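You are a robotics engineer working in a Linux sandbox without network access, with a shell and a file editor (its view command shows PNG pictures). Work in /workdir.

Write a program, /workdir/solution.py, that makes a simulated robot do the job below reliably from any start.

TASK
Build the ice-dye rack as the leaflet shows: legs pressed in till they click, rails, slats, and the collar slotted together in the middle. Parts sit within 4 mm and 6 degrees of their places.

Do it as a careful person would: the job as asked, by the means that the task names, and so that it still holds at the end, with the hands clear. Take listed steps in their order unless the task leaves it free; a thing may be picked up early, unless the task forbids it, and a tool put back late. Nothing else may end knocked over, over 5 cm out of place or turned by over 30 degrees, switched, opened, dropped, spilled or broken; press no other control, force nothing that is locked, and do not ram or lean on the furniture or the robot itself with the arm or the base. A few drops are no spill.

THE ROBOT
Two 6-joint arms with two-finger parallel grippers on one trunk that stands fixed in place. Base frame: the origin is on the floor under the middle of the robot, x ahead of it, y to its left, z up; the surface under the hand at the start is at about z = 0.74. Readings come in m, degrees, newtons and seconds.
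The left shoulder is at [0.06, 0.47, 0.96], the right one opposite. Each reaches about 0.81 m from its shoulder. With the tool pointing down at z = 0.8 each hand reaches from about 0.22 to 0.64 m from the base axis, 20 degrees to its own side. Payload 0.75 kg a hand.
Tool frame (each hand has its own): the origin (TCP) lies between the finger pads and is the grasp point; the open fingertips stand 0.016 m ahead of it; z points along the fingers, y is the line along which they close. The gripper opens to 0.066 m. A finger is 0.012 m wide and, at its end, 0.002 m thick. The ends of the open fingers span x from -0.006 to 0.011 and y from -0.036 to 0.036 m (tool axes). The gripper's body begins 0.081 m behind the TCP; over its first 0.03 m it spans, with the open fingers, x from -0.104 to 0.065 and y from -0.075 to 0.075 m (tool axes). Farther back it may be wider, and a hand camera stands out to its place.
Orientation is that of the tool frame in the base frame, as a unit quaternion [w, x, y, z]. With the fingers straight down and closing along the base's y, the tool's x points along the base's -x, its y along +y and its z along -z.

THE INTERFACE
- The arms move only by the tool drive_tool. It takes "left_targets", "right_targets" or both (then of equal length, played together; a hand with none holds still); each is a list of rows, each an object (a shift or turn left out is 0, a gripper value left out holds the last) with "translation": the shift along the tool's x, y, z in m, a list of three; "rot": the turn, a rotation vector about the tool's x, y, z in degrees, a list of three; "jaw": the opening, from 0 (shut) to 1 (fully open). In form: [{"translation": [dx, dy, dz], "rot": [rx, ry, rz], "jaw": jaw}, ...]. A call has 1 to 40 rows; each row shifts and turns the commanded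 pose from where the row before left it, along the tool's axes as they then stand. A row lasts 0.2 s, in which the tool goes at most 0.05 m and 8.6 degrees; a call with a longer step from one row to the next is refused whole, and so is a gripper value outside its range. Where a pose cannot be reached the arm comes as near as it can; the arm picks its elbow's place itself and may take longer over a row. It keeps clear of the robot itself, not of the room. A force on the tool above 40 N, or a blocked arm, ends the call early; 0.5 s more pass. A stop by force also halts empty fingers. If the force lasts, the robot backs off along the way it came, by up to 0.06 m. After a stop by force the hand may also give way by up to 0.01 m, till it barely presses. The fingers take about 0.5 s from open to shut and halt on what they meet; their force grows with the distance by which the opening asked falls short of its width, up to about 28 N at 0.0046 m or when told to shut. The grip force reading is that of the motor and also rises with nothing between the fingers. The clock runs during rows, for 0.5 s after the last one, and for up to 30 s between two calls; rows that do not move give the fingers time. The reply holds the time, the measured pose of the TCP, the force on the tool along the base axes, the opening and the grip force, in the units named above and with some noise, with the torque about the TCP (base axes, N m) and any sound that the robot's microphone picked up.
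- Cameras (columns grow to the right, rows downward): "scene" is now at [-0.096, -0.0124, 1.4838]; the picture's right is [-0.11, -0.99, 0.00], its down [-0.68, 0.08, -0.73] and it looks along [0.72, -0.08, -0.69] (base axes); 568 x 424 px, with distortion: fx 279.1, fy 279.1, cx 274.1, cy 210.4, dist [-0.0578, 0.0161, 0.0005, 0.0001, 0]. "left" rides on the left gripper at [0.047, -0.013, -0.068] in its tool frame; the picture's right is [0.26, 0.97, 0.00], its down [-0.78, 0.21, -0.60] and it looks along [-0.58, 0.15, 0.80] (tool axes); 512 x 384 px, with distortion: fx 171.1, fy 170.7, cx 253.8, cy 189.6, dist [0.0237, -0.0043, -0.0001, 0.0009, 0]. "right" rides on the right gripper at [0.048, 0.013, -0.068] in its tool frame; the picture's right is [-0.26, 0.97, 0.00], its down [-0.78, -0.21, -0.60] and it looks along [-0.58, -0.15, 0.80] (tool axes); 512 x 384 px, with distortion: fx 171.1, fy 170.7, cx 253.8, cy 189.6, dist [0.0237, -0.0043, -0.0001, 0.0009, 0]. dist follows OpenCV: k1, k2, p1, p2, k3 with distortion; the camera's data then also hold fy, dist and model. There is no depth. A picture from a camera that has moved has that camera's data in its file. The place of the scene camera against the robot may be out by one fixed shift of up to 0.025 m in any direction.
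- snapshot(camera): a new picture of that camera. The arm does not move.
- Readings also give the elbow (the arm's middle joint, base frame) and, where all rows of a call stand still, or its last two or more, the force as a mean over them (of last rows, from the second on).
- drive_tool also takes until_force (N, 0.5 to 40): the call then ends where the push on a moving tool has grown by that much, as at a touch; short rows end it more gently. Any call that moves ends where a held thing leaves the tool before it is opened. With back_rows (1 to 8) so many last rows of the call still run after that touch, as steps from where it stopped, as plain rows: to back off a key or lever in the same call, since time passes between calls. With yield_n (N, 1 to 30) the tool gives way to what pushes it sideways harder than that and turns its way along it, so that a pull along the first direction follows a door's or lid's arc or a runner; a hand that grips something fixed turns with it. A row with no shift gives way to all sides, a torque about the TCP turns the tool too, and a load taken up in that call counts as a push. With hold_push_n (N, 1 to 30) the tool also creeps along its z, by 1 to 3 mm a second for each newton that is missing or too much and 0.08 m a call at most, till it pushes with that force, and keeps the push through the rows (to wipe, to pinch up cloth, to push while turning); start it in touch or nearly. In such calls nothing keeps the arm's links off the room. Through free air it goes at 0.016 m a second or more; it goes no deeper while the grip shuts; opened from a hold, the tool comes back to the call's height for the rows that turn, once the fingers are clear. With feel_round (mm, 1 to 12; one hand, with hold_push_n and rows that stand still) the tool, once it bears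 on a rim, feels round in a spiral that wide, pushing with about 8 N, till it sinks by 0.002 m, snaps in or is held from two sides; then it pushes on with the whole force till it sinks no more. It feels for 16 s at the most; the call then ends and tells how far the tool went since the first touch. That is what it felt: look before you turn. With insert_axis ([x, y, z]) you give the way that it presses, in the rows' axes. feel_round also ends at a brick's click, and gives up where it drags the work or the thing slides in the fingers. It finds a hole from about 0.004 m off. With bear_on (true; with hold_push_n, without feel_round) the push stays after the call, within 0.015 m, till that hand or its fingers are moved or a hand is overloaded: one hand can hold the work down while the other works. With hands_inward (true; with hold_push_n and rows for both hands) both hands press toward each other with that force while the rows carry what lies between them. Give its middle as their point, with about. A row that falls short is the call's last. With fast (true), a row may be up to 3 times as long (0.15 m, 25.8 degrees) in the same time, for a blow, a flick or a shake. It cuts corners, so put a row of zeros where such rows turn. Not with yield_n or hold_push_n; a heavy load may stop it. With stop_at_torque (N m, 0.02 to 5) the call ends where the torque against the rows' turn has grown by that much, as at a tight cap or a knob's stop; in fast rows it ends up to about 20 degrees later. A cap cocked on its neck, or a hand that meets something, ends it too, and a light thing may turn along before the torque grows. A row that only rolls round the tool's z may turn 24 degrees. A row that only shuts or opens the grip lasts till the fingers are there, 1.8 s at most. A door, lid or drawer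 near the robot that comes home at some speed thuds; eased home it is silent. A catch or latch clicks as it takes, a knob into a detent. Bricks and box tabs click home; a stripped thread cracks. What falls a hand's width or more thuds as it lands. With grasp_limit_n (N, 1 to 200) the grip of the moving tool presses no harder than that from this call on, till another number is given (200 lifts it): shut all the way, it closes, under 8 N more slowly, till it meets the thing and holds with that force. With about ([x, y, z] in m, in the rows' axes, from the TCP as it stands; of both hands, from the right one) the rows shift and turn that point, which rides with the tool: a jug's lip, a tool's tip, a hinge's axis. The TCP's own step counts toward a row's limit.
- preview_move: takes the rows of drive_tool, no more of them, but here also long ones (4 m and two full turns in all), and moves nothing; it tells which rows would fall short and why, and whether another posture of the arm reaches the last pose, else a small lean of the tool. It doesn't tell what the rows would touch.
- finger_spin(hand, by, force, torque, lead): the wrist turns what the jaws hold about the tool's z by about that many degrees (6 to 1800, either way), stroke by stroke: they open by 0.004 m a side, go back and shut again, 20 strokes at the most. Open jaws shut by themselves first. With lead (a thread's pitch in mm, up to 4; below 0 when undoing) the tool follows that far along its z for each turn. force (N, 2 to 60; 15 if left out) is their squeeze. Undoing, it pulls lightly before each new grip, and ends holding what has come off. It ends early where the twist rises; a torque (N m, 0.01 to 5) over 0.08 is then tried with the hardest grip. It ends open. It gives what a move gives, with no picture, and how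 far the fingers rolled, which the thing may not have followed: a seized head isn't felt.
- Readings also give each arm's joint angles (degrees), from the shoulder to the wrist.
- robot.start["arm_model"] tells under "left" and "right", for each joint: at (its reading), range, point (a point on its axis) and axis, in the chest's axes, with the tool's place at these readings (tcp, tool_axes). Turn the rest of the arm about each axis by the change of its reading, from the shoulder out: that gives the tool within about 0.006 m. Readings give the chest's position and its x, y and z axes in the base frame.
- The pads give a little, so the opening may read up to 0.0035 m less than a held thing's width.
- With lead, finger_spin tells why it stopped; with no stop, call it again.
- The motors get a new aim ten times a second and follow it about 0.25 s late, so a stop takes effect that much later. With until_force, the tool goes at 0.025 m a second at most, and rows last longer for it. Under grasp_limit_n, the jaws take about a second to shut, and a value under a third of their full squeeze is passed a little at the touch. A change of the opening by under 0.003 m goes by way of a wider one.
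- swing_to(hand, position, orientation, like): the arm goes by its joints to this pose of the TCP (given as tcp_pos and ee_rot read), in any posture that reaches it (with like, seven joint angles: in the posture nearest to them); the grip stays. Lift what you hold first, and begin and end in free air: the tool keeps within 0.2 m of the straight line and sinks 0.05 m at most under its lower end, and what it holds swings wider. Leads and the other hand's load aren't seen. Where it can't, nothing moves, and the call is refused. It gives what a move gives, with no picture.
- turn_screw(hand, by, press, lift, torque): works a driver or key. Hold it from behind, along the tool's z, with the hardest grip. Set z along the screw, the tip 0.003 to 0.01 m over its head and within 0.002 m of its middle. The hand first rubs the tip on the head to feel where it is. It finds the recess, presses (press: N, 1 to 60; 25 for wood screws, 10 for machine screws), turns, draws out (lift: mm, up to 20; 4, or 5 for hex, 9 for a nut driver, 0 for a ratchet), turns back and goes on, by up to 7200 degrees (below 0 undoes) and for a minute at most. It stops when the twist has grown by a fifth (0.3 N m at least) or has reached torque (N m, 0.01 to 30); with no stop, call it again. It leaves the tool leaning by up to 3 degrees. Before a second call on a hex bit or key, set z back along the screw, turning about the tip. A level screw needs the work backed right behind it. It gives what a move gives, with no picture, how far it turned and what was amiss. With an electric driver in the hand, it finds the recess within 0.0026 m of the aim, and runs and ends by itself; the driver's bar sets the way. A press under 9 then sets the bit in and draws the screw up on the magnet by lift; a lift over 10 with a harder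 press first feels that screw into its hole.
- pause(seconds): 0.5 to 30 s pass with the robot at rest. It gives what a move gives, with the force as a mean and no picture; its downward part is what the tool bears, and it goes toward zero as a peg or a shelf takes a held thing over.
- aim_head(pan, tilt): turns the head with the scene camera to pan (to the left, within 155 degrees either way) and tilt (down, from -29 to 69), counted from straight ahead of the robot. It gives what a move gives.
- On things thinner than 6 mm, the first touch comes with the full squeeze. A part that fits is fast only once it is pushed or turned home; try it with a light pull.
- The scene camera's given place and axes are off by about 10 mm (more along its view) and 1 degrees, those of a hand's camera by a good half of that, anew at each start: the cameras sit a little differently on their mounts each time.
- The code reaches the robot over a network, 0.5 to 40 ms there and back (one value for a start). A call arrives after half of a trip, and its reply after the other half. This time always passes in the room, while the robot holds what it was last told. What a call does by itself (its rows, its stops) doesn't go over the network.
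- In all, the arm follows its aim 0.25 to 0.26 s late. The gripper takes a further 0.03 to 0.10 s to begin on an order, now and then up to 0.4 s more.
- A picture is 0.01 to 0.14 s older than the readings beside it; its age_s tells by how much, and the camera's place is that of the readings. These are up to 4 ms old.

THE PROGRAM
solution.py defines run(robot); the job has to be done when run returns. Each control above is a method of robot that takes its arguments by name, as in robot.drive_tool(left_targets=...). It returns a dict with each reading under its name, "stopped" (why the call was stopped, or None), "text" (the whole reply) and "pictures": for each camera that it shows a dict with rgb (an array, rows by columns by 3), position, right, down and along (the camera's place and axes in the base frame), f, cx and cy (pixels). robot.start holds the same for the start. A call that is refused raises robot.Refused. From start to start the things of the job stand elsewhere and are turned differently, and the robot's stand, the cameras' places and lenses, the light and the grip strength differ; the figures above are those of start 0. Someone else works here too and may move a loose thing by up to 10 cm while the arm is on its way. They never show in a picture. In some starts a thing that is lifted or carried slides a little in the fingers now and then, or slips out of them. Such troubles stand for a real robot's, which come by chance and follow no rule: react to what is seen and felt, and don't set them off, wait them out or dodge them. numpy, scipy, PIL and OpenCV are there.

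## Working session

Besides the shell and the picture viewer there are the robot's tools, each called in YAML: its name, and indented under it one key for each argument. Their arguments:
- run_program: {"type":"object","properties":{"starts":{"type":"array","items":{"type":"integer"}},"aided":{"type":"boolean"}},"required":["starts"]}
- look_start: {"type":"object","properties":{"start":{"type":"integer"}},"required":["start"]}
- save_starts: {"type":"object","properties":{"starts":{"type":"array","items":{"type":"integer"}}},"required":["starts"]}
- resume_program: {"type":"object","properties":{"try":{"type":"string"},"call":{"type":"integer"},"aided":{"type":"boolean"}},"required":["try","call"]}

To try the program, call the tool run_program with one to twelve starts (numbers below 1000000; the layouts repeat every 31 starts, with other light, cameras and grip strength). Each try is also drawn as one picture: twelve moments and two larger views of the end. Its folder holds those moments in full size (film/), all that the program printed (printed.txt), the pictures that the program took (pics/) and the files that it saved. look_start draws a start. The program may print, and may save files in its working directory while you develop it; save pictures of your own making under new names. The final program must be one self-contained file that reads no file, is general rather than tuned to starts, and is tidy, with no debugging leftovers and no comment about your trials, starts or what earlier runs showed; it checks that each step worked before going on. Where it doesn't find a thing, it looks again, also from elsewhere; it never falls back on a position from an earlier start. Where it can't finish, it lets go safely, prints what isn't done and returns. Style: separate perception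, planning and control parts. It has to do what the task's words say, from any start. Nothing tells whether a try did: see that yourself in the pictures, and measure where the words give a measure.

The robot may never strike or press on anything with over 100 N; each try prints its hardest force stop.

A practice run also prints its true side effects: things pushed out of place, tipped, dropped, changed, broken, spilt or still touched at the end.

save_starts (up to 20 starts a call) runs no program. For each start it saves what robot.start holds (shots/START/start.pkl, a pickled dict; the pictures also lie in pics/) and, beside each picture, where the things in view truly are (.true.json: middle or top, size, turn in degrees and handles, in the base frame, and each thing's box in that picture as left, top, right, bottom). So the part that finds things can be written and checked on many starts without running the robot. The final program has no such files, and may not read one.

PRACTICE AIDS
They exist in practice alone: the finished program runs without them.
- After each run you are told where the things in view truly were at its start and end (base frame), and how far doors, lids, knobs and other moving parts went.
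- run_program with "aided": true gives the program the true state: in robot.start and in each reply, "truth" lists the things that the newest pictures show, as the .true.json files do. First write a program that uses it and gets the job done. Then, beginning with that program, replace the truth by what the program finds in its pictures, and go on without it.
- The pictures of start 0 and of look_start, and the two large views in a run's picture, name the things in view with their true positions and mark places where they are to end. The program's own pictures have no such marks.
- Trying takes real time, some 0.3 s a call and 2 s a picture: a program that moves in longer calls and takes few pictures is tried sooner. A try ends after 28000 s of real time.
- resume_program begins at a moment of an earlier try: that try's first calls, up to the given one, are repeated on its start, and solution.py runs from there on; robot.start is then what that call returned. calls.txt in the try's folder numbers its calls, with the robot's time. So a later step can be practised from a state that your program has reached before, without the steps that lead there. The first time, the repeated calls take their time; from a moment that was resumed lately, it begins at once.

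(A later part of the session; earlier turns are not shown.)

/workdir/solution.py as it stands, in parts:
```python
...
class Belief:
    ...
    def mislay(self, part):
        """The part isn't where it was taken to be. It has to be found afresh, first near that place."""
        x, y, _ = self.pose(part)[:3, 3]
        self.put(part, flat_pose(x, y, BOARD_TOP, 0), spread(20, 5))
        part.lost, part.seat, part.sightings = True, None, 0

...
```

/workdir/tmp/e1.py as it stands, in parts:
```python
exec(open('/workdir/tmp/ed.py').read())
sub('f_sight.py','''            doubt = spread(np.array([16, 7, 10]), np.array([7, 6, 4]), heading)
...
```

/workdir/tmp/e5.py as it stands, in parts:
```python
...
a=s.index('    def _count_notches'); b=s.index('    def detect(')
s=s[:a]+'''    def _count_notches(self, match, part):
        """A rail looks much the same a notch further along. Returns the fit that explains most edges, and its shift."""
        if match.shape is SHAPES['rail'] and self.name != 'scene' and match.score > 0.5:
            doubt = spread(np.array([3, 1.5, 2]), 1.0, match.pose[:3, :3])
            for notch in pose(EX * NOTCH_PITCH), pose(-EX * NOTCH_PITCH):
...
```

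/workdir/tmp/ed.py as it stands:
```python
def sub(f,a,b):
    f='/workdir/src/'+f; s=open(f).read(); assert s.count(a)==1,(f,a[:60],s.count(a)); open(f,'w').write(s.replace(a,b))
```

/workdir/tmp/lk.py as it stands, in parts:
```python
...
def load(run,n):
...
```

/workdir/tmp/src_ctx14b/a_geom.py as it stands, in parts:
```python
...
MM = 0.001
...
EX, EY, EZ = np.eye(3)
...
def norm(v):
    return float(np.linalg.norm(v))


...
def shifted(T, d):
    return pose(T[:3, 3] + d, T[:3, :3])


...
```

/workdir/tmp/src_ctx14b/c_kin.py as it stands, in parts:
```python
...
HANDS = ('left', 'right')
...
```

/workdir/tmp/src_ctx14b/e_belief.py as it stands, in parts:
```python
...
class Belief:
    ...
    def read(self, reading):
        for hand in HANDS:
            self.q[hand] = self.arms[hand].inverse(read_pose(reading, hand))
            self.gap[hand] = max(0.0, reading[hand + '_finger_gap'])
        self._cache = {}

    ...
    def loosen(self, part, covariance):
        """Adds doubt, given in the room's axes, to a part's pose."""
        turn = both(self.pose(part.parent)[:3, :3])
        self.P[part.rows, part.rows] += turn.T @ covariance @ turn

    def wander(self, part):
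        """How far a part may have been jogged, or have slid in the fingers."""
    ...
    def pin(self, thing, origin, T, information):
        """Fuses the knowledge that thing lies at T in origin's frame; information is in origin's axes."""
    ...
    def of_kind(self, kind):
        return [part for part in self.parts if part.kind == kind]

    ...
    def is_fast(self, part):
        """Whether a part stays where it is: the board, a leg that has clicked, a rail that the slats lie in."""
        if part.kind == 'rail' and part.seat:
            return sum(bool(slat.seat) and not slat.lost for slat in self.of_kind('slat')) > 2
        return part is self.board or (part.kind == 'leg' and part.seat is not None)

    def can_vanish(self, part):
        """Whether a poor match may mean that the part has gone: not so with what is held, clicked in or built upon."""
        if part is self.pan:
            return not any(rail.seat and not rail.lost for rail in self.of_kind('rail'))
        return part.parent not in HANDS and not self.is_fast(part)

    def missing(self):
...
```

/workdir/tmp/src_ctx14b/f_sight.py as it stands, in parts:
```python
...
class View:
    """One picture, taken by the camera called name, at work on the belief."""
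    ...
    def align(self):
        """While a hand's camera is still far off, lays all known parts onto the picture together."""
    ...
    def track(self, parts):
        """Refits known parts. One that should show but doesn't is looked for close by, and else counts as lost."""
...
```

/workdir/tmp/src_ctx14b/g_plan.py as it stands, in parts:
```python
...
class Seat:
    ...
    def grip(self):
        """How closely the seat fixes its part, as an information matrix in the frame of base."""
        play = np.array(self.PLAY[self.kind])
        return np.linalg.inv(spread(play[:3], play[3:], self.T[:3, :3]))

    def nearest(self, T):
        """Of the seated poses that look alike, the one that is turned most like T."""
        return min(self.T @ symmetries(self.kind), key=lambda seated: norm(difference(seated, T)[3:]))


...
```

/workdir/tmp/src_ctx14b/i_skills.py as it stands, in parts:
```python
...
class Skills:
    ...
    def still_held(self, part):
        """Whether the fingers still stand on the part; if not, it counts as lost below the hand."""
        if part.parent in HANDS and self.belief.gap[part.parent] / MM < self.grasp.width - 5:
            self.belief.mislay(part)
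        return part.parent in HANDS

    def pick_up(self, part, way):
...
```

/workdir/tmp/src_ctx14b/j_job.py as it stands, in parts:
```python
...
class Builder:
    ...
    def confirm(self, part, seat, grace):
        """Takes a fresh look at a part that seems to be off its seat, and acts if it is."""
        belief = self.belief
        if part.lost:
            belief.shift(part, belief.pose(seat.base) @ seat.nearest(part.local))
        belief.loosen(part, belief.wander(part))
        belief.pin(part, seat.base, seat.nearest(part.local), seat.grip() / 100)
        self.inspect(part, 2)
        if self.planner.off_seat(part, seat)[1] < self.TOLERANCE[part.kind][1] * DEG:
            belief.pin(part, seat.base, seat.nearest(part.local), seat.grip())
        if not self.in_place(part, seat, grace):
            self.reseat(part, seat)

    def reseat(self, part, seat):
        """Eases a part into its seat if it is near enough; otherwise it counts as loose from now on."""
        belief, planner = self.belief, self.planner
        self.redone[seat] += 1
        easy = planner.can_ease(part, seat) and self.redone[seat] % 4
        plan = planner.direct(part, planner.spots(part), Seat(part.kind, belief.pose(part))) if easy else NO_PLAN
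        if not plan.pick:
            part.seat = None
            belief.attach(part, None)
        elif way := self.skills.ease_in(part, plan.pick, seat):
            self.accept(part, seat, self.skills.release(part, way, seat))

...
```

View /workdir/tmp/a.png

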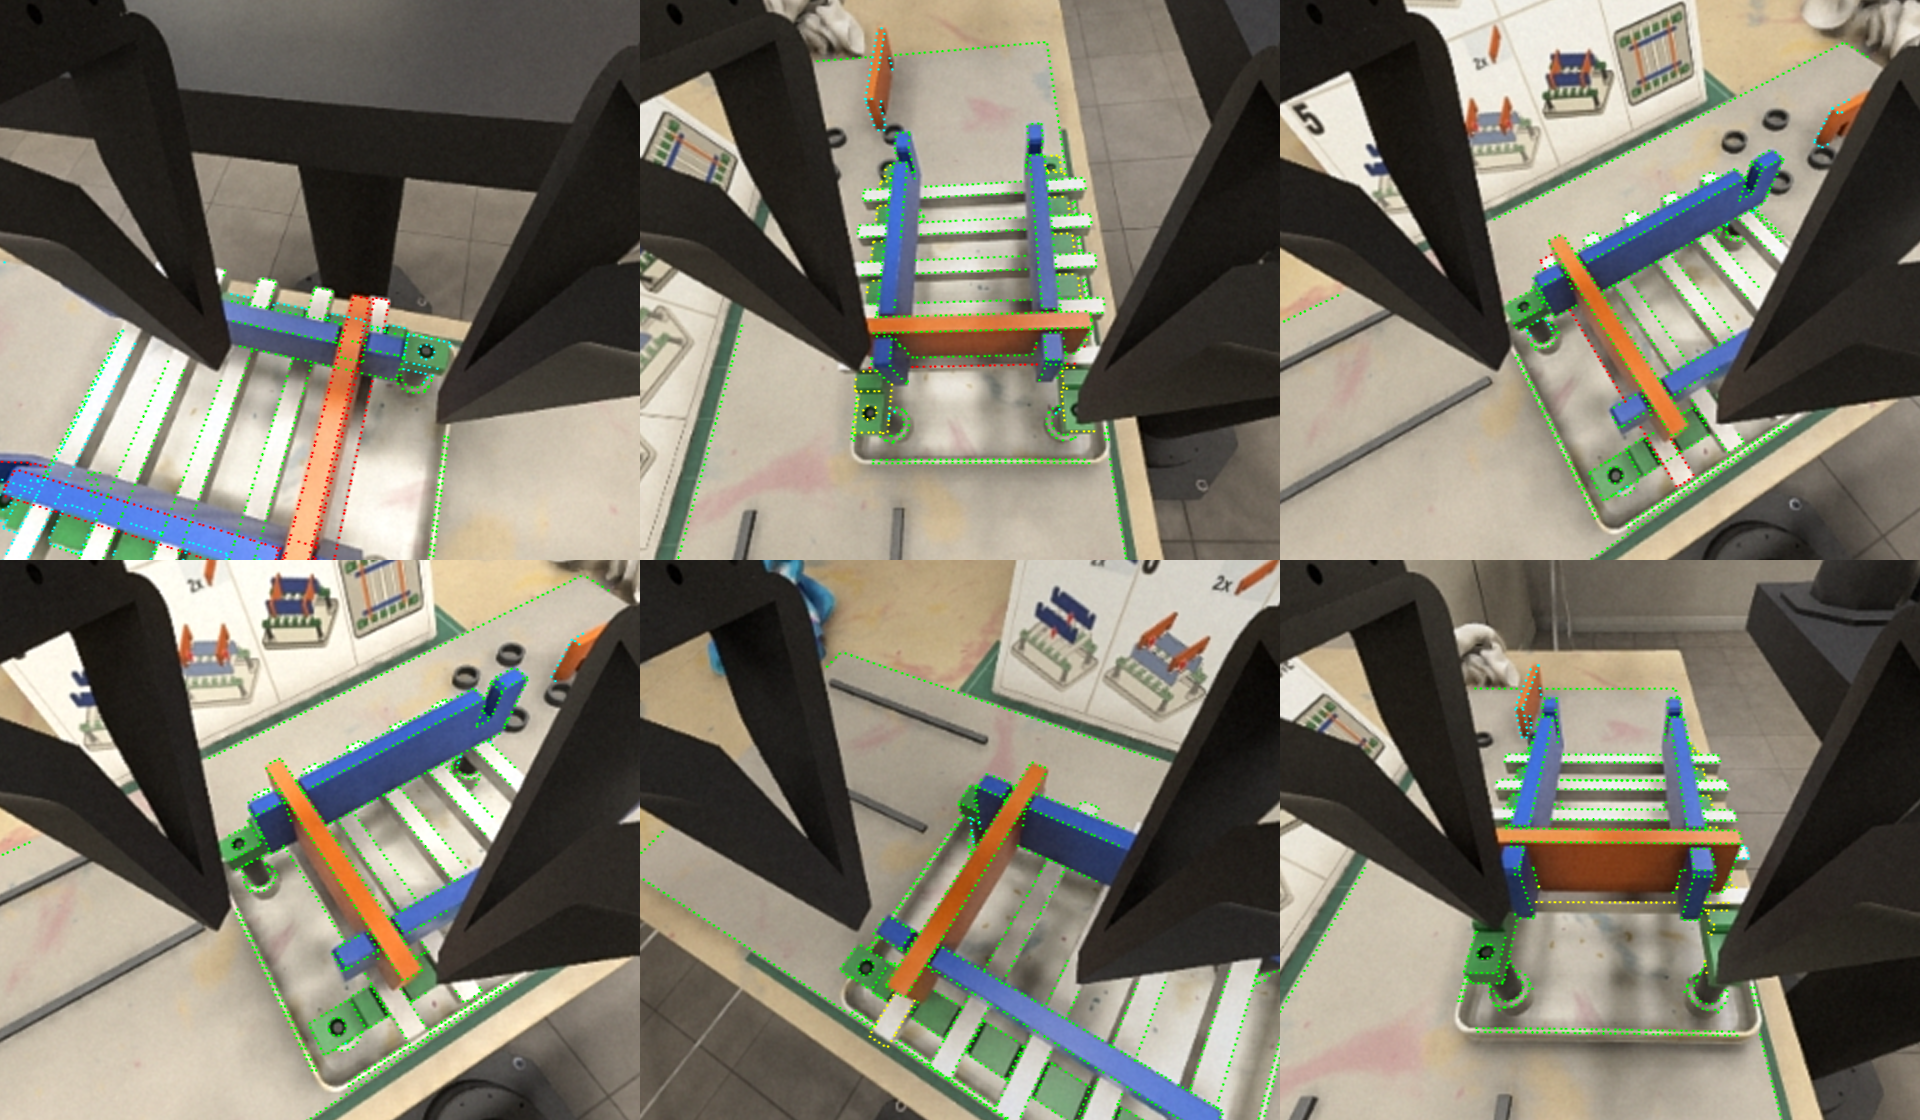

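```bash
cd /workdir; cp -r src tmp/src_ctx15a; python3 - <<'E'
exec(open('tmp/ed.py').read())
sub('e_belief.py','''        return part.parent not in HANDS and not self.is_fast(part)
''','''        if part.kind == 'slat' and part.seat:
            return not any(wall.seat or wall.parent in HANDS for wall in self.of_kind('short wall'))
        return part.parent not in HANDS and not self.is_fast(part)
''')
sub('j_job.py','''seat.nearest(part.local), seat.grip() / 100)''','''seat.nearest(part.local), seat.grip() / (100 if belief.can_vanish(part) else 1))''')
E
diff -r src tmp/src_ctx15a
cat > tmp/cf.py <<'EOF'
# slats under the finished collar: (a) forced confirm with weak/firm pin, (b) a pretended lengthwise slide
exec(open('/workdir/tmp/lk.py').read().split("if __name__")[0])
import re
res=collections.defaultdict(list)
def step(b,run,n):
    b2,camera,data,_,_,_=load(run,n); b.q,b.gap=b2.q,b2.gap; b._cache={}
    v=View(b,camera,data); v.align(); v.track([b.pan]+[p for p in b.parts if p.seat and p.kind!='leg']); return v
for run in sorted(os.path.basename(r) for r in glob.glob('/workdir/runs/'+sys.argv[1])):
    txt=open(f'/workdir/runs/{run}/debug.txt').read()
    if 'review None' not in txt: continue
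    ns=[int(x) for x in re.findall(r'look (\d+)',txt.split('review None')[-1])][:2]
    for mode in sys.argv[2:]:
        b=load(run,ns[0])[0]; slats=[p for p in b.of_kind('slat') if p.seat]; ref=[p.local.copy() for p in slats]
        for p in slats:
            if mode in('weak','firm'):
                b.loosen(p,b.wander(p)); b.pin(p,b.pan,p.seat.nearest(p.local),p.seat.grip()/(100 if mode=='weak' else 1))
            else: p.local=shifted(p.local,EY*float(mode)*MM); b._cache={}
        for n in ns: step(b,run,n)
        for p,T in zip(slats,ref): res[mode,abs(p.seat.T[0,3])>0.05].append(norm((p.local-T)[:3,3])/MM)
for k,v in sorted(res.items()): v=np.array(v); print(k,len(v),'median %.1f  >1.5: %d  >3: %d  max %.1f'%(np.median(v),(v>1.5).sum(),(v>3).sum(),v.max()))
EOF
(timeout 550 python3 tmp/cf.py '03[458]*' weak firm > tmp/o1.txt 2>&1 &) ; timeout 550 python3 tmp/cf.py '03[458]*' 4 -7 > tmp/o2.txt 2>&1; sleep 15; cat tmp/o1.txt tmp/o2.txt
```

```text
diff -r src/e_belief.py tmp/src_ctx15a/e_belief.py
216,217d215
<         if part.kind == 'slat' and part.seat:
<             return not any(wall.seat or wall.parent in HANDS for wall in self.of_kind('short wall'))
diff -r src/j_job.py tmp/src_ctx15a/j_job.py
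167c167
<         belief.pin(part, seat.base, seat.nearest(part.local), seat.grip() / (100 if belief.can_vanish(part) else 1))
---
>         belief.pin(part, seat.base, seat.nearest(part.local), seat.grip() / 100)
('firm', np.False_) 87 median 0.5  >1.5: 9  >3: 3  max 7.4
('firm', np.True_) 58 median 0.6  >1.5: 2  >3: 1  max 4.0
('weak', np.False_) 87 median 0.4  >1.5: 6  >3: 3  max 4.8
('weak', np.True_) 58 median 1.3  >1.5: 27  >3: 20  max 6.3
('-7', np.False_) 87 median 6.9  >1.5: 52  >3: 51  max 8.5
('-7', np.True_) 58 median 7.0  >1.5: 57  >3: 57  max 7.4
('4', np.False_) 87 median 4.0  >1.5: 71  >3: 67  max 5.8
('4', np.True_) 58 median 4.0  >1.5: 58  >3: 53  max 6.0
```

```bash
cd /workdir; cat > tmp/sl.py <<'EOF'
# how far slats truly move (pan frame) between the review before the long walls and the end
import sys,glob,re,pickle,math,os,numpy as np
np.set_printoptions(precision=1,suppress=True,linewidth=200)
def state(run,ns):
    S={};pan=None
    for n in ns:
        tr=pickle.load(open(f'{run}/looks/{n:03d}.pkl','rb'))[5]
        if tr is None: return None
        tr=tr['things'] if isinstance(tr,dict) else tr
        pan=next((t for t in tr if t['name']=='drip pan'),pan)
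        if pan is None: continue
        th=math.radians(pan['yaw']); R=np.array([[math.cos(th),math.sin(th),0],[-math.sin(th),math.cos(th),0],[0,0,1]])
        for t in tr:
            if t['name']=='rack slat':
                p=R@(np.array(t['centre'])-pan['centre'])*1000
                if abs(p[2]-69)<3: S[round(p[0]/36)]=p
    return S
D=[];E=[]
for run in sorted(glob.glob('/workdir/runs/0[23]*')):
    if not os.path.exists(run+'/debug.txt') or not os.path.exists(run+'/looks/001.pkl'): continue
    txt=open(run+'/debug.txt').read()
    if 'review None' not in txt or 'review 5' not in txt: continue
    g=lambda key:[int(x) for x in re.findall(r'look (\d+)',txt.split(key)[-1])][:2]
    try: a,b=state(run,g('review 5')),state(run,g('review None'))
    except Exception as e: continue
    if not a or not b: continue
    d=np.array([b[k][1]-a[k][1] for k in sorted(a) if k in b]); e=np.array([b[k][1] for k in sorted(b)]); D+=list(d); E+=list(e)
    if np.abs(d).max()>1.6 or np.abs(e).max()>3: print(run[14:],'slid',d,'end',e)
D,E=np.abs(D),np.abs(E); print(len(D),'slid >1.6:',(D>1.6).sum(),'>2.5:',(D>2.5).sum(),'max',D.max(),'| end >3:',(E>3).sum(),'>4:',(E>4).sum(),'max',E.max())
EOF
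timeout 500 python3 tmp/sl.py
```

```text
022_start92 slid [1. 1. 0. 0. 1.] end [ 1.  1. -0.  3. -1.]
031_start192 slid [0. 0. 0. 0. 0.] end [-0.3 -0.6  2.   0.6  3.3]
035_start728 slid [0. 0. 0. 0. 0.] end [ 1.  0.  3. -1.  1.]
037_start753 slid [-1.  0.  0.  0.  0.] end [-1. -3. -0.  1. -0.]
038_start826 slid [ 0.2  0.6 -1.  -1.6 -1.2] end [-0.2  1.4 -2.  -3.4 -1.7]
415 slid >1.6: 1 >2.5: 0 max 1.6467606393813243 | end >3: 5 >4: 0 max 3.3536517424460652
```

```bash
cd /workdir; python3 - <<'E'
exec(open('tmp/ed.py').read())
sub('i_skills.py','''self.grasp.width - 5:
            self.belief.mislay(part)
''','''self.grasp.width - 5:
            print(f'A {part.kind} has slipped out of the fingers; looking for it.')
            self.belief.mislay(part)
''')
sub('j_job.py','''        self.redone[seat] += 1
''','''        print(f'A {part.kind} does not seem to sit well; doing it over.')
        self.redone[seat] += 1
''')
E
./mk.sh; diff solution.py tmp/final_039.py; timeout 500 python3 tmp/mock.py 0.07 3 20 2>&1 | tail -12; ./mk.sh; cp solution.py tmp/final_041.py; cp -r src tmp/src_ctx15b
```

```text
1002,1003d1001
<         if part.kind == 'slat' and part.seat:
<             return not any(wall.seat or wall.parent in HANDS for wall in self.of_kind('short wall'))
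2402d2399
<             print(f'A {part.kind} has slipped out of the fingers; looking for it.')
2724c2721
<         belief.pin(part, seat.base, seat.nearest(part.local), seat.grip() / (100 if belief.can_vanish(part) else 1))
---
>         belief.pin(part, seat.base, seat.nearest(part.local), seat.grip() / 100)
2734d2730
<         print(f'A {part.kind} does not seem to sit well; doing it over.')
3 A slat has slipped out of the fingers; looking for it.
A slat does not seem to sit well; doing it over.
A slat does not seem to sit well; doing it over.
A long wall does not seem to sit well; doing it over.
The rack is built.
   sim 719 s, cpu 12 s
20 A leg has slipped out of the fingers; looking for it.
A leg has slipped out of the fingers; looking for it.
The rack is built.
   sim 606 s, cpu 30 s
```

run_program:
  starts: [1032,1035,1038,1041,1044,1047,1050,1053,1056,1059]
  aided: false

```text
start 1032: the program ran to its end; ended at 800 s after 726 calls; force stops 0; side effects: none; picture: runs/042_start1032/film.png
truly, at the start (base frame, m): drip pan middle [0.477, -0.135, 0.761], turned -90.0 degrees; notched rail middle [0.328, 0.04, 0.76], turned 93.0 degrees; notched rail middle [0.372, 0.14, 0.76], turned -90.0 degrees; rack slat middle [0.507, 0.235, 0.761], turned -90.0 degrees; rack slat middle [0.507, 0.19, 0.761], turned -90.0 degrees; rack slat middle [0.507, 0.145, 0.761], turned -90.0 degrees; rack slat middle [0.507, 0.1, 0.761], turned -90.0 degrees; rack slat middle [0.507, 0.055, 0.761], turned -90.0 degrees; long collar wall middle [0.315, -0.407, 0.769], turned -104.0 degrees; short collar wall middle [0.517, -0.44, 0.769], turned -180.0 degrees; long collar wall middle [0.392, -0.41, 0.769], turned -90.0 degrees; short collar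 wall middle [0.474, -0.536, 0.769], turned 118.0 degrees; rack leg middle [0.617, -0.233, 0.781], turned 8.0 degrees; rack leg middle [0.328, -0.127, 0.781], turned -133.0 degrees; rack leg middle [0.604, -0.281, 0.781], turned 9.0 degrees; rack leg middle [0.298, -0.213, 0.781], turned 113.0 degrees
truly, at the end (base frame, m): drip pan middle [0.478, -0.135, 0.761], turned -90.0 degrees; notched rail middle [0.547, -0.135, 0.821], turned 90.0 degrees; notched rail middle [0.41, -0.135, 0.821], turned -90.0 degrees; rack slat middle [0.478, -0.063, 0.83], turned -90.0 degrees; rack slat middle [0.478, -0.135, 0.83], turned 90.0 degrees; rack slat middle [0.478, -0.172, 0.83], turned 90.0 degrees; rack slat middle [0.479, -0.207, 0.83], turned 90.0 degrees; rack slat middle [0.479, -0.099, 0.83], turned 90.0 degrees; long collar wall middle [0.524, -0.136, 0.856], turned 90.0 degrees; short collar wall middle [0.479, -0.201, 0.856], turned 179.0 degrees; long collar wall middle [0.432, -0.135, 0.856], turned -90.0 degrees; short collar wall middle [0.478, -0.069, 0.856], turned 180.0 degrees; rack leg middle [0.41, -0.24, 0.791], turned 53.0 degrees; rack leg middle [0.546, -0.24, 0.791], turned -148.0 degrees; rack leg middle [0.546, -0.03, 0.791], turned 69.0 degrees; rack leg middle [0.41, -0.03, 0.791], turned 172.0 degrees
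A slat has slipped out of the fingers; looking for it.
A slat does not seem to sit well; doing it over.
A slat does not seem to sit well; doing it over.
The rack is built.

start 1035: the program ran to its end; ended at 705 s after 646 calls; force stops 0; side effects: none; picture: runs/042_start1035/film.png
truly, at the start (base frame, m): drip pan middle [0.527, -0.035, 0.761], turned -90.0 degrees; notched rail middle [0.367, 0.24, 0.76], turned -90.0 degrees; notched rail middle [0.425, 0.387, 0.759], turned 89.0 degrees; rack slat middle [0.557, 0.335, 0.761], turned -90.0 degrees; rack slat middle [0.557, 0.29, 0.761], turned -90.0 degrees; rack slat middle [0.557, 0.245, 0.761], turned -90.0 degrees; rack slat middle [0.557, 0.2, 0.761], turned -90.0 degrees; rack slat middle [0.557, 0.155, 0.761], turned -90.0 degrees; long collar wall middle [0.347, -0.363, 0.769], turned -98.0 degrees; short collar wall middle [0.383, -0.106, 0.769], turned 72.0 degrees; long collar wall middle [0.447, -0.28, 0.769], turned 99.0 degrees; short collar wall middle [0.466, -0.492, 0.76], turned 20.0 degrees; rack leg middle [0.567, -0.208, 0.781], turned 90.0 degrees; rack leg middle [0.498, -0.273, 0.781], turned 101.0 degrees; rack leg middle [0.643, -0.281, 0.781], turned -55.0 degrees; rack leg middle [0.666, -0.19, 0.781], turned 77.0 degrees
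truly, at the end (base frame, m): drip pan middle [0.431, -0.037, 0.761], turned -90.0 degrees; notched rail middle [0.364, -0.037, 0.821], turned -90.0 degrees; notched rail middle [0.5, -0.037, 0.821], turned -90.0 degrees; rack slat middle [0.431, -0.001, 0.83], turned -90.0 degrees; rack slat middle [0.433, 0.035, 0.83], turned -90.0 degrees; rack slat middle [0.432, -0.037, 0.83], turned -90.0 degrees; rack slat middle [0.432, -0.073, 0.83], turned -90.0 degrees; rack slat middle [0.432, -0.109, 0.83], turned 90.0 degrees; long collar wall middle [0.386, -0.037, 0.856], turned -90.0 degrees; short collar wall middle [0.432, -0.103, 0.856], turned 0.0 degrees; long collar wall middle [0.478, -0.037, 0.856], turned 90.0 degrees; short collar wall middle [0.433, 0.029, 0.856], turned 180.0 degrees; rack leg middle [0.364, 0.069, 0.791], turned 119.0 degrees; rack leg middle [0.363, -0.141, 0.791], turned 129.0 degrees; rack leg middle [0.5, 0.068, 0.791], turned 50.0 degrees; rack leg middle [0.499, -0.142, 0.791], turned 47.0 degrees
A slat does not seem to sit well; doing it over.
The rack is built.

start 1038: the program ran to its end; ended at 740 s after 641 calls; force stops 0; side effects: none; picture: runs/042_start1038/film.png
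truly, at the start (base frame, m): drip pan middle [0.527, -0.085, 0.761], turned -90.0 degrees; notched rail middle [0.367, 0.19, 0.76], turned -90.0 degrees; notched rail middle [0.422, 0.19, 0.76], turned -90.0 degrees; rack slat middle [0.557, 0.285, 0.761], turned -90.0 degrees; rack slat middle [0.557, 0.252, 0.761], turned -91.0 degrees; rack slat middle [0.557, 0.195, 0.761], turned -90.0 degrees; rack slat middle [0.67, 0.148, 0.756], turned -88.0 degrees; rack slat middle [0.33, 0.134, 0.755], turned 180.0 degrees; long collar wall middle [0.401, -0.414, 0.769], turned -90.0 degrees; short collar wall middle [0.567, -0.39, 0.769], turned -180.0 degrees; long collar wall middle [0.436, -0.463, 0.769], turned -83.0 degrees; short collar wall middle [0.661, -0.323, 0.769], turned -84.0 degrees; rack leg middle [0.311, -0.396, 0.772], turned -87.0 degrees; rack leg middle [0.504, -0.491, 0.781], turned 41.0 degrees; rack leg middle [0.365, -0.207, 0.781], turned 12.0 degrees; rack leg middle [0.489, -0.35, 0.781], turned -128.0 degrees
truly, at the end (base frame, m): drip pan middle [0.432, -0.102, 0.761], turned -90.0 degrees; notched rail middle [0.501, -0.101, 0.821], turned -90.0 degrees; notched rail middle [0.365, -0.102, 0.821], turned 90.0 degrees; rack slat middle [0.43, -0.03, 0.83], turned -89.0 degrees; rack slat middle [0.431, -0.066, 0.83], turned -90.0 degrees; rack slat middle [0.432, -0.102, 0.83], turned 90.0 degrees; rack slat middle [0.433, -0.138, 0.83], turned 90.0 degrees; rack slat middle [0.433, -0.174, 0.83], turned 90.0 degrees; long collar wall middle [0.386, -0.102, 0.856], turned -89.0 degrees; short collar wall middle [0.431, -0.036, 0.856], turned -180.0 degrees; long collar wall middle [0.478, -0.102, 0.856], turned -89.0 degrees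; short collar wall middle [0.433, -0.168, 0.856], turned -180.0 degrees; rack leg middle [0.365, -0.207, 0.791], turned -72.0 degrees; rack leg middle [0.363, 0.003, 0.791], turned 41.0 degrees; rack leg middle [0.501, -0.206, 0.791], turned -33.0 degrees; rack leg middle [0.499, 0.004, 0.791], turned -173.0 degrees
The rack is built.

start 1041: the program ran to its end; ended at 762 s after 664 calls; force stops 0; side effects: none; picture: runs/042_start1041/film.png
truly, at the start (base frame, m): drip pan middle [0.577, -0.085, 0.761], turned -90.0 degrees; notched rail middle [0.405, 0.218, 0.76], turned -105.0 degrees; notched rail middle [0.472, 0.19, 0.76], turned -90.0 degrees; rack slat middle [0.607, 0.285, 0.761], turned -90.0 degrees; rack slat middle [0.607, 0.24, 0.761], turned -90.0 degrees; rack slat middle [0.607, 0.195, 0.761], turned -90.0 degrees; rack slat middle [0.607, 0.15, 0.761], turned -90.0 degrees; rack slat middle [0.607, 0.105, 0.761], turned -90.0 degrees; long collar wall middle [0.502, -0.504, 0.76], turned -180.0 degrees; short collar wall middle [0.617, -0.39, 0.769], turned -180.0 degrees; long collar wall middle [0.467, -0.255, 0.769], turned -174.0 degrees; short collar wall middle [0.481, -0.391, 0.769], turned -90.0 degrees; rack leg middle [0.428, -0.06, 0.781], turned -130.0 degrees; rack leg middle [0.604, -0.428, 0.781], turned -1.0 degrees; rack leg middle [0.523, -0.459, 0.781], turned 140.0 degrees; rack leg middle [0.387, -0.395, 0.781], turned 102.0 degrees
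truly, at the end (base frame, m): drip pan middle [0.485, -0.087, 0.761], turned -91.0 degrees; notched rail middle [0.553, -0.087, 0.821], turned -91.0 degrees; notched rail middle [0.417, -0.086, 0.821], turned -91.0 degrees; rack slat middle [0.487, -0.015, 0.83], turned -91.0 degrees; rack slat middle [0.487, -0.051, 0.83], turned -90.0 degrees; rack slat middle [0.485, -0.087, 0.83], turned 90.0 degrees; rack slat middle [0.483, -0.123, 0.83], turned 90.0 degrees; rack slat middle [0.484, -0.159, 0.83], turned 89.0 degrees; long collar wall middle [0.439, -0.085, 0.856], turned -91.0 degrees; short collar wall middle [0.484, -0.151, 0.856], turned 179.0 degrees; long collar wall middle [0.531, -0.087, 0.856], turned 89.0 degrees; short collar wall middle [0.486, -0.02, 0.856], turned -1.0 degrees; rack leg middle [0.554, 0.017, 0.791], turned 126.0 degrees; rack leg middle [0.551, -0.193, 0.791], turned -108.0 degrees; rack leg middle [0.418, 0.02, 0.791], turned -126.0 degrees; rack leg middle [0.415, -0.19, 0.791], turned 116.0 degrees
A long wall has slipped out of the fingers; looking for it.
The rack is built.

start 1044: the program ran to its end; ended at 679 s after 625 calls; force stops 0; side effects: none; picture: runs/042_start1044/film.png
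truly, at the start (base frame, m): drip pan middle [0.441, -0.161, 0.761], turned -5.0 degrees; notched rail middle [0.367, 0.14, 0.76], turned -90.0 degrees; notched rail middle [0.436, 0.202, 0.76], turned -89.0 degrees; rack slat middle [0.554, 0.254, 0.759], turned -79.0 degrees; rack slat middle [0.557, 0.19, 0.761], turned -90.0 degrees; rack slat middle [0.557, 0.145, 0.761], turned -90.0 degrees; rack slat middle [0.532, 0.007, 0.755], turned -75.0 degrees; rack slat middle [0.557, 0.055, 0.761], turned -90.0 degrees; long collar wall middle [0.378, -0.429, 0.769], turned -87.0 degrees; short collar wall middle [0.567, -0.44, 0.769], turned -180.0 degrees; long collar wall middle [0.411, -0.445, 0.769], turned -88.0 degrees; short collar wall middle [0.5, -0.533, 0.769], turned -109.0 degrees; rack leg middle [0.339, -0.488, 0.781], turned 11.0 degrees; rack leg middle [0.645, -0.161, 0.781], turned 149.0 degrees; rack leg middle [0.664, -0.247, 0.781], turned -139.0 degrees; rack leg middle [0.67, -0.43, 0.781], turned -35.0 degrees
truly, at the end (base frame, m): drip pan middle [0.439, -0.162, 0.761], turned -5.0 degrees; notched rail middle [0.433, -0.229, 0.821], turned 175.0 degrees; notched rail middle [0.444, -0.094, 0.821], turned -5.0 degrees; rack slat middle [0.403, -0.158, 0.83], turned 175.0 degrees; rack slat middle [0.475, -0.165, 0.83], turned 175.0 degrees; rack slat middle [0.439, -0.161, 0.83], turned 175.0 degrees; rack slat middle [0.51, -0.168, 0.83], turned -5.0 degrees; rack slat middle [0.367, -0.155, 0.83], turned 175.0 degrees; long collar wall middle [0.443, -0.116, 0.856], turned 174.0 degrees; short collar wall middle [0.373, -0.155, 0.856], turned -95.0 degrees; long collar wall middle [0.434, -0.208, 0.856], turned 174.0 degrees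; short collar wall middle [0.505, -0.168, 0.856], turned -95.0 degrees; rack leg middle [0.34, -0.085, 0.791], turned 66.0 degrees; rack leg middle [0.537, -0.239, 0.791], turned 99.0 degrees; rack leg middle [0.55, -0.103, 0.791], turned -144.0 degrees; rack leg middle [0.328, -0.22, 0.791], turned 65.0 degrees
A slat does not seem to sit well; doing it over.
The rack is built.

start 1047: the program ran to its end; ended at 680 s after 615 calls; force stops 0; side effects: none; picture: runs/042_start1047/film.png
truly, at the start (base frame, m): drip pan middle [0.477, -0.035, 0.761], turned -90.0 degrees; notched rail middle [0.296, 0.201, 0.76], turned 108.0 degrees; notched rail middle [0.372, 0.24, 0.76], turned -90.0 degrees; rack slat middle [0.508, 0.298, 0.761], turned 75.0 degrees; rack slat middle [0.574, 0.369, 0.755], turned -88.0 degrees; rack slat middle [0.507, 0.245, 0.761], turned -90.0 degrees; rack slat middle [0.507, 0.2, 0.761], turned -90.0 degrees; rack slat middle [0.507, 0.155, 0.761], turned -90.0 degrees; long collar wall middle [0.297, -0.194, 0.769], turned 97.0 degrees; short collar wall middle [0.609, -0.315, 0.769], turned 7.0 degrees; long collar wall middle [0.355, -0.391, 0.769], turned -91.0 degrees; short collar wall middle [0.404, -0.2, 0.769], turned 7.0 degrees; rack leg middle [0.607, -0.118, 0.781], turned 79.0 degrees; rack leg middle [0.415, -0.403, 0.781], turned -129.0 degrees; rack leg middle [0.304, -0.383, 0.781], turned -88.0 degrees; rack leg middle [0.598, -0.259, 0.781], turned -116.0 degrees
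truly, at the end (base frame, m): drip pan middle [0.38, -0.038, 0.761], turned -91.0 degrees; notched rail middle [0.447, -0.039, 0.821], turned -91.0 degrees; notched rail middle [0.312, -0.038, 0.821], turned -91.0 degrees; rack slat middle [0.379, -0.075, 0.83], turned -91.0 degrees; rack slat middle [0.381, 0.034, 0.83], turned -91.0 degrees; rack slat middle [0.381, -0.002, 0.83], turned -91.0 degrees; rack slat middle [0.379, -0.038, 0.83], turned -91.0 degrees; rack slat middle [0.378, -0.11, 0.83], turned 89.0 degrees; long collar wall middle [0.333, -0.037, 0.856], turned 88.0 degrees; short collar wall middle [0.382, 0.027, 0.856], turned -1.0 degrees; long collar wall middle [0.425, -0.04, 0.856], turned 88.0 degrees; short collar wall middle [0.377, -0.104, 0.856], turned 178.0 degrees; rack leg middle [0.45, 0.065, 0.791], turned 112.0 degrees; rack leg middle [0.445, -0.145, 0.791], turned -99.0 degrees; rack leg middle [0.309, -0.142, 0.791], turned -59.0 degrees; rack leg middle [0.314, 0.068, 0.791], turned -72.0 degrees
The rack is built.

start 1050: the program ran to its end; ended at 752 s after 683 calls; force stops 0; side effects: none; picture: runs/042_start1050/film.png
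truly, at the start (base frame, m): drip pan middle [0.512, -0.065, 0.761], turned -177.0 degrees; notched rail middle [0.314, 0.133, 0.751], turned 89.0 degrees; notched rail middle [0.422, 0.24, 0.76], turned -90.0 degrees; rack slat middle [0.558, 0.335, 0.761], turned -90.0 degrees; rack slat middle [0.558, 0.29, 0.761], turned -90.0 degrees; rack slat middle [0.558, 0.245, 0.761], turned -90.0 degrees; rack slat middle [0.558, 0.2, 0.761], turned -90.0 degrees; rack slat middle [0.558, 0.155, 0.761], turned -90.0 degrees; long collar wall middle [0.378, -0.31, 0.769], turned -90.0 degrees; short collar wall middle [0.435, -0.496, 0.76], turned 14.0 degrees; long collar wall middle [0.443, -0.31, 0.769], turned -90.0 degrees; short collar wall middle [0.567, -0.342, 0.769], turned -98.0 degrees; rack leg middle [0.346, -0.274, 0.781], turned -110.0 degrees; rack leg middle [0.491, -0.202, 0.781], turned 130.0 degrees; rack leg middle [0.578, -0.202, 0.781], turned 59.0 degrees; rack leg middle [0.33, -0.099, 0.781], turned -78.0 degrees
truly, at the end (base frame, m): drip pan middle [0.477, -0.049, 0.761], turned -176.0 degrees; notched rail middle [0.483, -0.118, 0.821], turned 4.0 degrees; notched rail middle [0.472, 0.018, 0.821], turned -176.0 degrees; rack slat middle [0.55, -0.044, 0.83], turned -176.0 degrees; rack slat middle [0.513, -0.046, 0.83], turned -176.0 degrees; rack slat middle [0.478, -0.051, 0.83], turned -176.0 degrees; rack slat middle [0.442, -0.053, 0.83], turned -175.0 degrees; rack slat middle [0.406, -0.056, 0.83], turned -176.0 degrees; long collar wall middle [0.48, -0.095, 0.856], turned -176.0 degrees; short collar wall middle [0.543, -0.045, 0.856], turned -86.0 degrees; long collar wall middle [0.473, -0.003, 0.856], turned -176.0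 degrees; short collar wall middle [0.411, -0.054, 0.856], turned -86.0 degrees; rack leg middle [0.377, -0.125, 0.791], turned -70.0 degrees; rack leg middle [0.587, -0.109, 0.791], turned -166.0 degrees; rack leg middle [0.367, 0.01, 0.791], turned 93.0 degrees; rack leg middle [0.576, 0.026, 0.791], turned -179.0 degrees
A slat does not seem to sit well; doing it over.
A slat does not seem to sit well; doing it over.
The rack is built.

start 1053: the program ran to its end; ended at 758 s after 659 calls; force stops 0; side effects: none; picture: runs/042_start1053/film.png
truly, at the start (base frame, m): drip pan middle [0.477, -0.035, 0.761], turned -90.0 degrees; notched rail middle [0.299, 0.143, 0.76], turned -78.0 degrees; notched rail middle [0.372, 0.24, 0.76], turned -90.0 degrees; rack slat middle [0.507, 0.335, 0.761], turned -90.0 degrees; rack slat middle [0.507, 0.29, 0.761], turned -90.0 degrees; rack slat middle [0.507, 0.245, 0.761], turned -90.0 degrees; rack slat middle [0.507, 0.2, 0.761], turned -90.0 degrees; rack slat middle [0.484, 0.145, 0.761], turned 94.0 degrees; long collar wall middle [0.295, -0.355, 0.769], turned -103.0 degrees; short collar wall middle [0.517, -0.34, 0.769], turned -180.0 degrees; long collar wall middle [0.388, -0.393, 0.769], turned 102.0 degrees; short collar wall middle [0.517, -0.4, 0.769], turned -180.0 degrees; rack leg middle [0.475, -0.438, 0.781], turned -46.0 degrees; rack leg middle [0.633, -0.286, 0.772], turned -154.0 degrees; rack leg middle [0.331, -0.234, 0.781], turned -172.0 degrees; rack leg middle [0.657, -0.323, 0.749], turned -87.0 degrees
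truly, at the end (base frame, m): drip pan middle [0.38, -0.037, 0.761], turned -90.0 degrees; notched rail middle [0.449, -0.038, 0.821], turned 90.0 degrees; notched rail middle [0.313, -0.037, 0.821], turned -90.0 degrees; rack slat middle [0.381, -0.073, 0.83], turned 90.0 degrees; rack slat middle [0.381, 0.034, 0.83], turned -90.0 degrees; rack slat middle [0.378, -0.038, 0.83], turned -90.0 degrees; rack slat middle [0.38, -0.002, 0.83], turned -90.0 degrees; rack slat middle [0.38, -0.109, 0.83], turned -90.0 degrees; long collar wall middle [0.334, -0.036, 0.856], turned -90.0 degrees; short collar wall middle [0.381, -0.102, 0.856], turned 180.0 degrees; long collar wall middle [0.426, -0.036, 0.856], turned 91.0 degrees; short collar wall middle [0.38, 0.03, 0.856], turned 0.0 degrees; rack leg middle [0.312, -0.142, 0.791], turned -54.0 degrees; rack leg middle [0.448, 0.068, 0.791], turned -137.0 degrees; rack leg middle [0.312, 0.068, 0.791], turned 143.0 degrees; rack leg middle [0.448, -0.142, 0.791], turned -50.0 degrees
The rack is built.

start 1056: the program ran to its end; ended at 718 s after 643 calls; force stops 0; side effects: none; picture: runs/042_start1056/film.png
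truly, at the start (base frame, m): drip pan middle [0.469, 0.048, 0.761], turned 179.0 degrees; notched rail middle [0.36, 0.32, 0.76], turned -85.0 degrees; notched rail middle [0.422, 0.34, 0.76], turned -90.0 degrees; rack slat middle [0.439, 0.49, 0.746], turned -86.0 degrees; rack slat middle [0.585, 0.413, 0.759], turned 120.0 degrees; rack slat middle [0.319, 0.303, 0.746], turned -179.0 degrees; rack slat middle [0.571, 0.321, 0.761], turned -81.0 degrees; rack slat middle [0.557, 0.255, 0.761], turned -90.0 degrees; long collar wall middle [0.357, -0.296, 0.769], turned 109.0 degrees; short collar wall middle [0.533, -0.392, 0.765], turned 77.0 degrees; long collar wall middle [0.387, -0.164, 0.769], turned 15.0 degrees; short collar wall middle [0.567, -0.3, 0.769], turned -180.0 degrees; rack leg middle [0.409, -0.102, 0.781], turned 159.0 degrees; rack leg middle [0.664, -0.068, 0.781], turned 9.0 degrees; rack leg middle [0.709, -0.245, 0.749], turned 87.0 degrees; rack leg middle [0.567, -0.198, 0.781], turned 167.0 degrees
truly, at the end (base frame, m): drip pan middle [0.468, 0.048, 0.761], turned 178.0 degrees; notched rail middle [0.467, -0.02, 0.821], turned 178.0 degrees; notched rail middle [0.471, 0.116, 0.821], turned -1.0 degrees; rack slat middle [0.433, 0.05, 0.83], turned 178.0 degrees; rack slat middle [0.541, 0.049, 0.83], turned -1.0 degrees; rack slat middle [0.469, 0.049, 0.83], turned -2.0 degrees; rack slat middle [0.397, 0.051, 0.83], turned 179.0 degrees; rack slat middle [0.505, 0.048, 0.83], turned 178.0 degrees; long collar wall middle [0.469, 0.093, 0.856], turned -1.0 degrees; short collar wall middle [0.402, 0.048, 0.856], turned 88.0 degrees; long collar wall middle [0.466, 0.001, 0.856], turned 178.0 degrees; short collar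 wall middle [0.534, 0.045, 0.856], turned -92.0 degrees; rack leg middle [0.361, -0.017, 0.791], turned -173.0 degrees; rack leg middle [0.571, -0.022, 0.791], turned 24.0 degrees; rack leg middle [0.365, 0.119, 0.791], turned -120.0 degrees; bandana middle [0.686, -0.41, 0.765], its own corners [[0.665, -0.43, 0.741], [0.592, -0.357, 0.747], [0.672, -0.459, 0.765], [0.808, -0.416, 0.741]], 17% lying open
The rack is built.

start 1059: the program ran to its end; ended at 866 s after 723 calls; force stops 0; side effects: none; picture: runs/042_start1059/film.png
truly, at the start (base frame, m): drip pan middle [0.464, -0.046, 0.761], turned -101.0 degrees; notched rail middle [0.302, 0.307, 0.76], turned -76.0 degrees; notched rail middle [0.372, 0.24, 0.76], turned -90.0 degrees; rack slat middle [0.44, 0.416, 0.752], turned 158.0 degrees; rack slat middle [0.507, 0.29, 0.761], turned -90.0 degrees; rack slat middle [0.507, 0.245, 0.761], turned -90.0 degrees; rack slat middle [0.507, 0.2, 0.761], turned -90.0 degrees; rack slat middle [0.507, 0.155, 0.761], turned -90.0 degrees; long collar wall middle [0.317, -0.092, 0.769], turned 93.0 degrees; short collar wall middle [0.312, -0.323, 0.769], turned 68.0 degrees; long collar wall middle [0.388, -0.361, 0.769], turned 79.0 degrees; short collar wall middle [0.498, -0.39, 0.769], turned -117.0 degrees; rack leg middle [0.616, -0.137, 0.781], turned -48.0 degrees; rack leg middle [0.281, -0.055, 0.781], turned -91.0 degrees; rack leg middle [0.658, -0.344, 0.749], turned 91.0 degrees; rack leg middle [0.454, -0.262, 0.781], turned 19.0 degrees
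truly, at the end (base frame, m): drip pan middle [0.465, -0.053, 0.761], turned -101.0 degrees; notched rail middle [0.532, -0.066, 0.821], turned 78.0 degrees; notched rail middle [0.398, -0.04, 0.821], turned 79.0 degrees; rack slat middle [0.452, -0.124, 0.83], turned -101.0 degrees; rack slat middle [0.48, 0.017, 0.83], turned 79.0 degrees; rack slat middle [0.465, -0.053, 0.83], turned -101.0 degrees; rack slat middle [0.458, -0.088, 0.83], turned -101.0 degrees; rack slat middle [0.472, -0.018, 0.83], turned -101.0 degrees; long collar wall middle [0.421, -0.044, 0.856], turned -101.0 degrees; short collar wall middle [0.453, -0.117, 0.856], turned 169.0 degrees; long collar wall middle [0.511, -0.061, 0.856], turned -101.0 degrees; short collar wall middle [0.479, 0.012, 0.856], turned -11.0 degrees; rack leg middle [0.419, 0.064, 0.791], turned -15.0 degrees; rack leg middle [0.511, -0.169, 0.791], turned -9.0 degrees; rack leg middle [0.378, -0.142, 0.791], turned 43.0 degrees; rack leg middle [0.553, 0.037, 0.791], turned 143.0 degrees
The rack is built.
```

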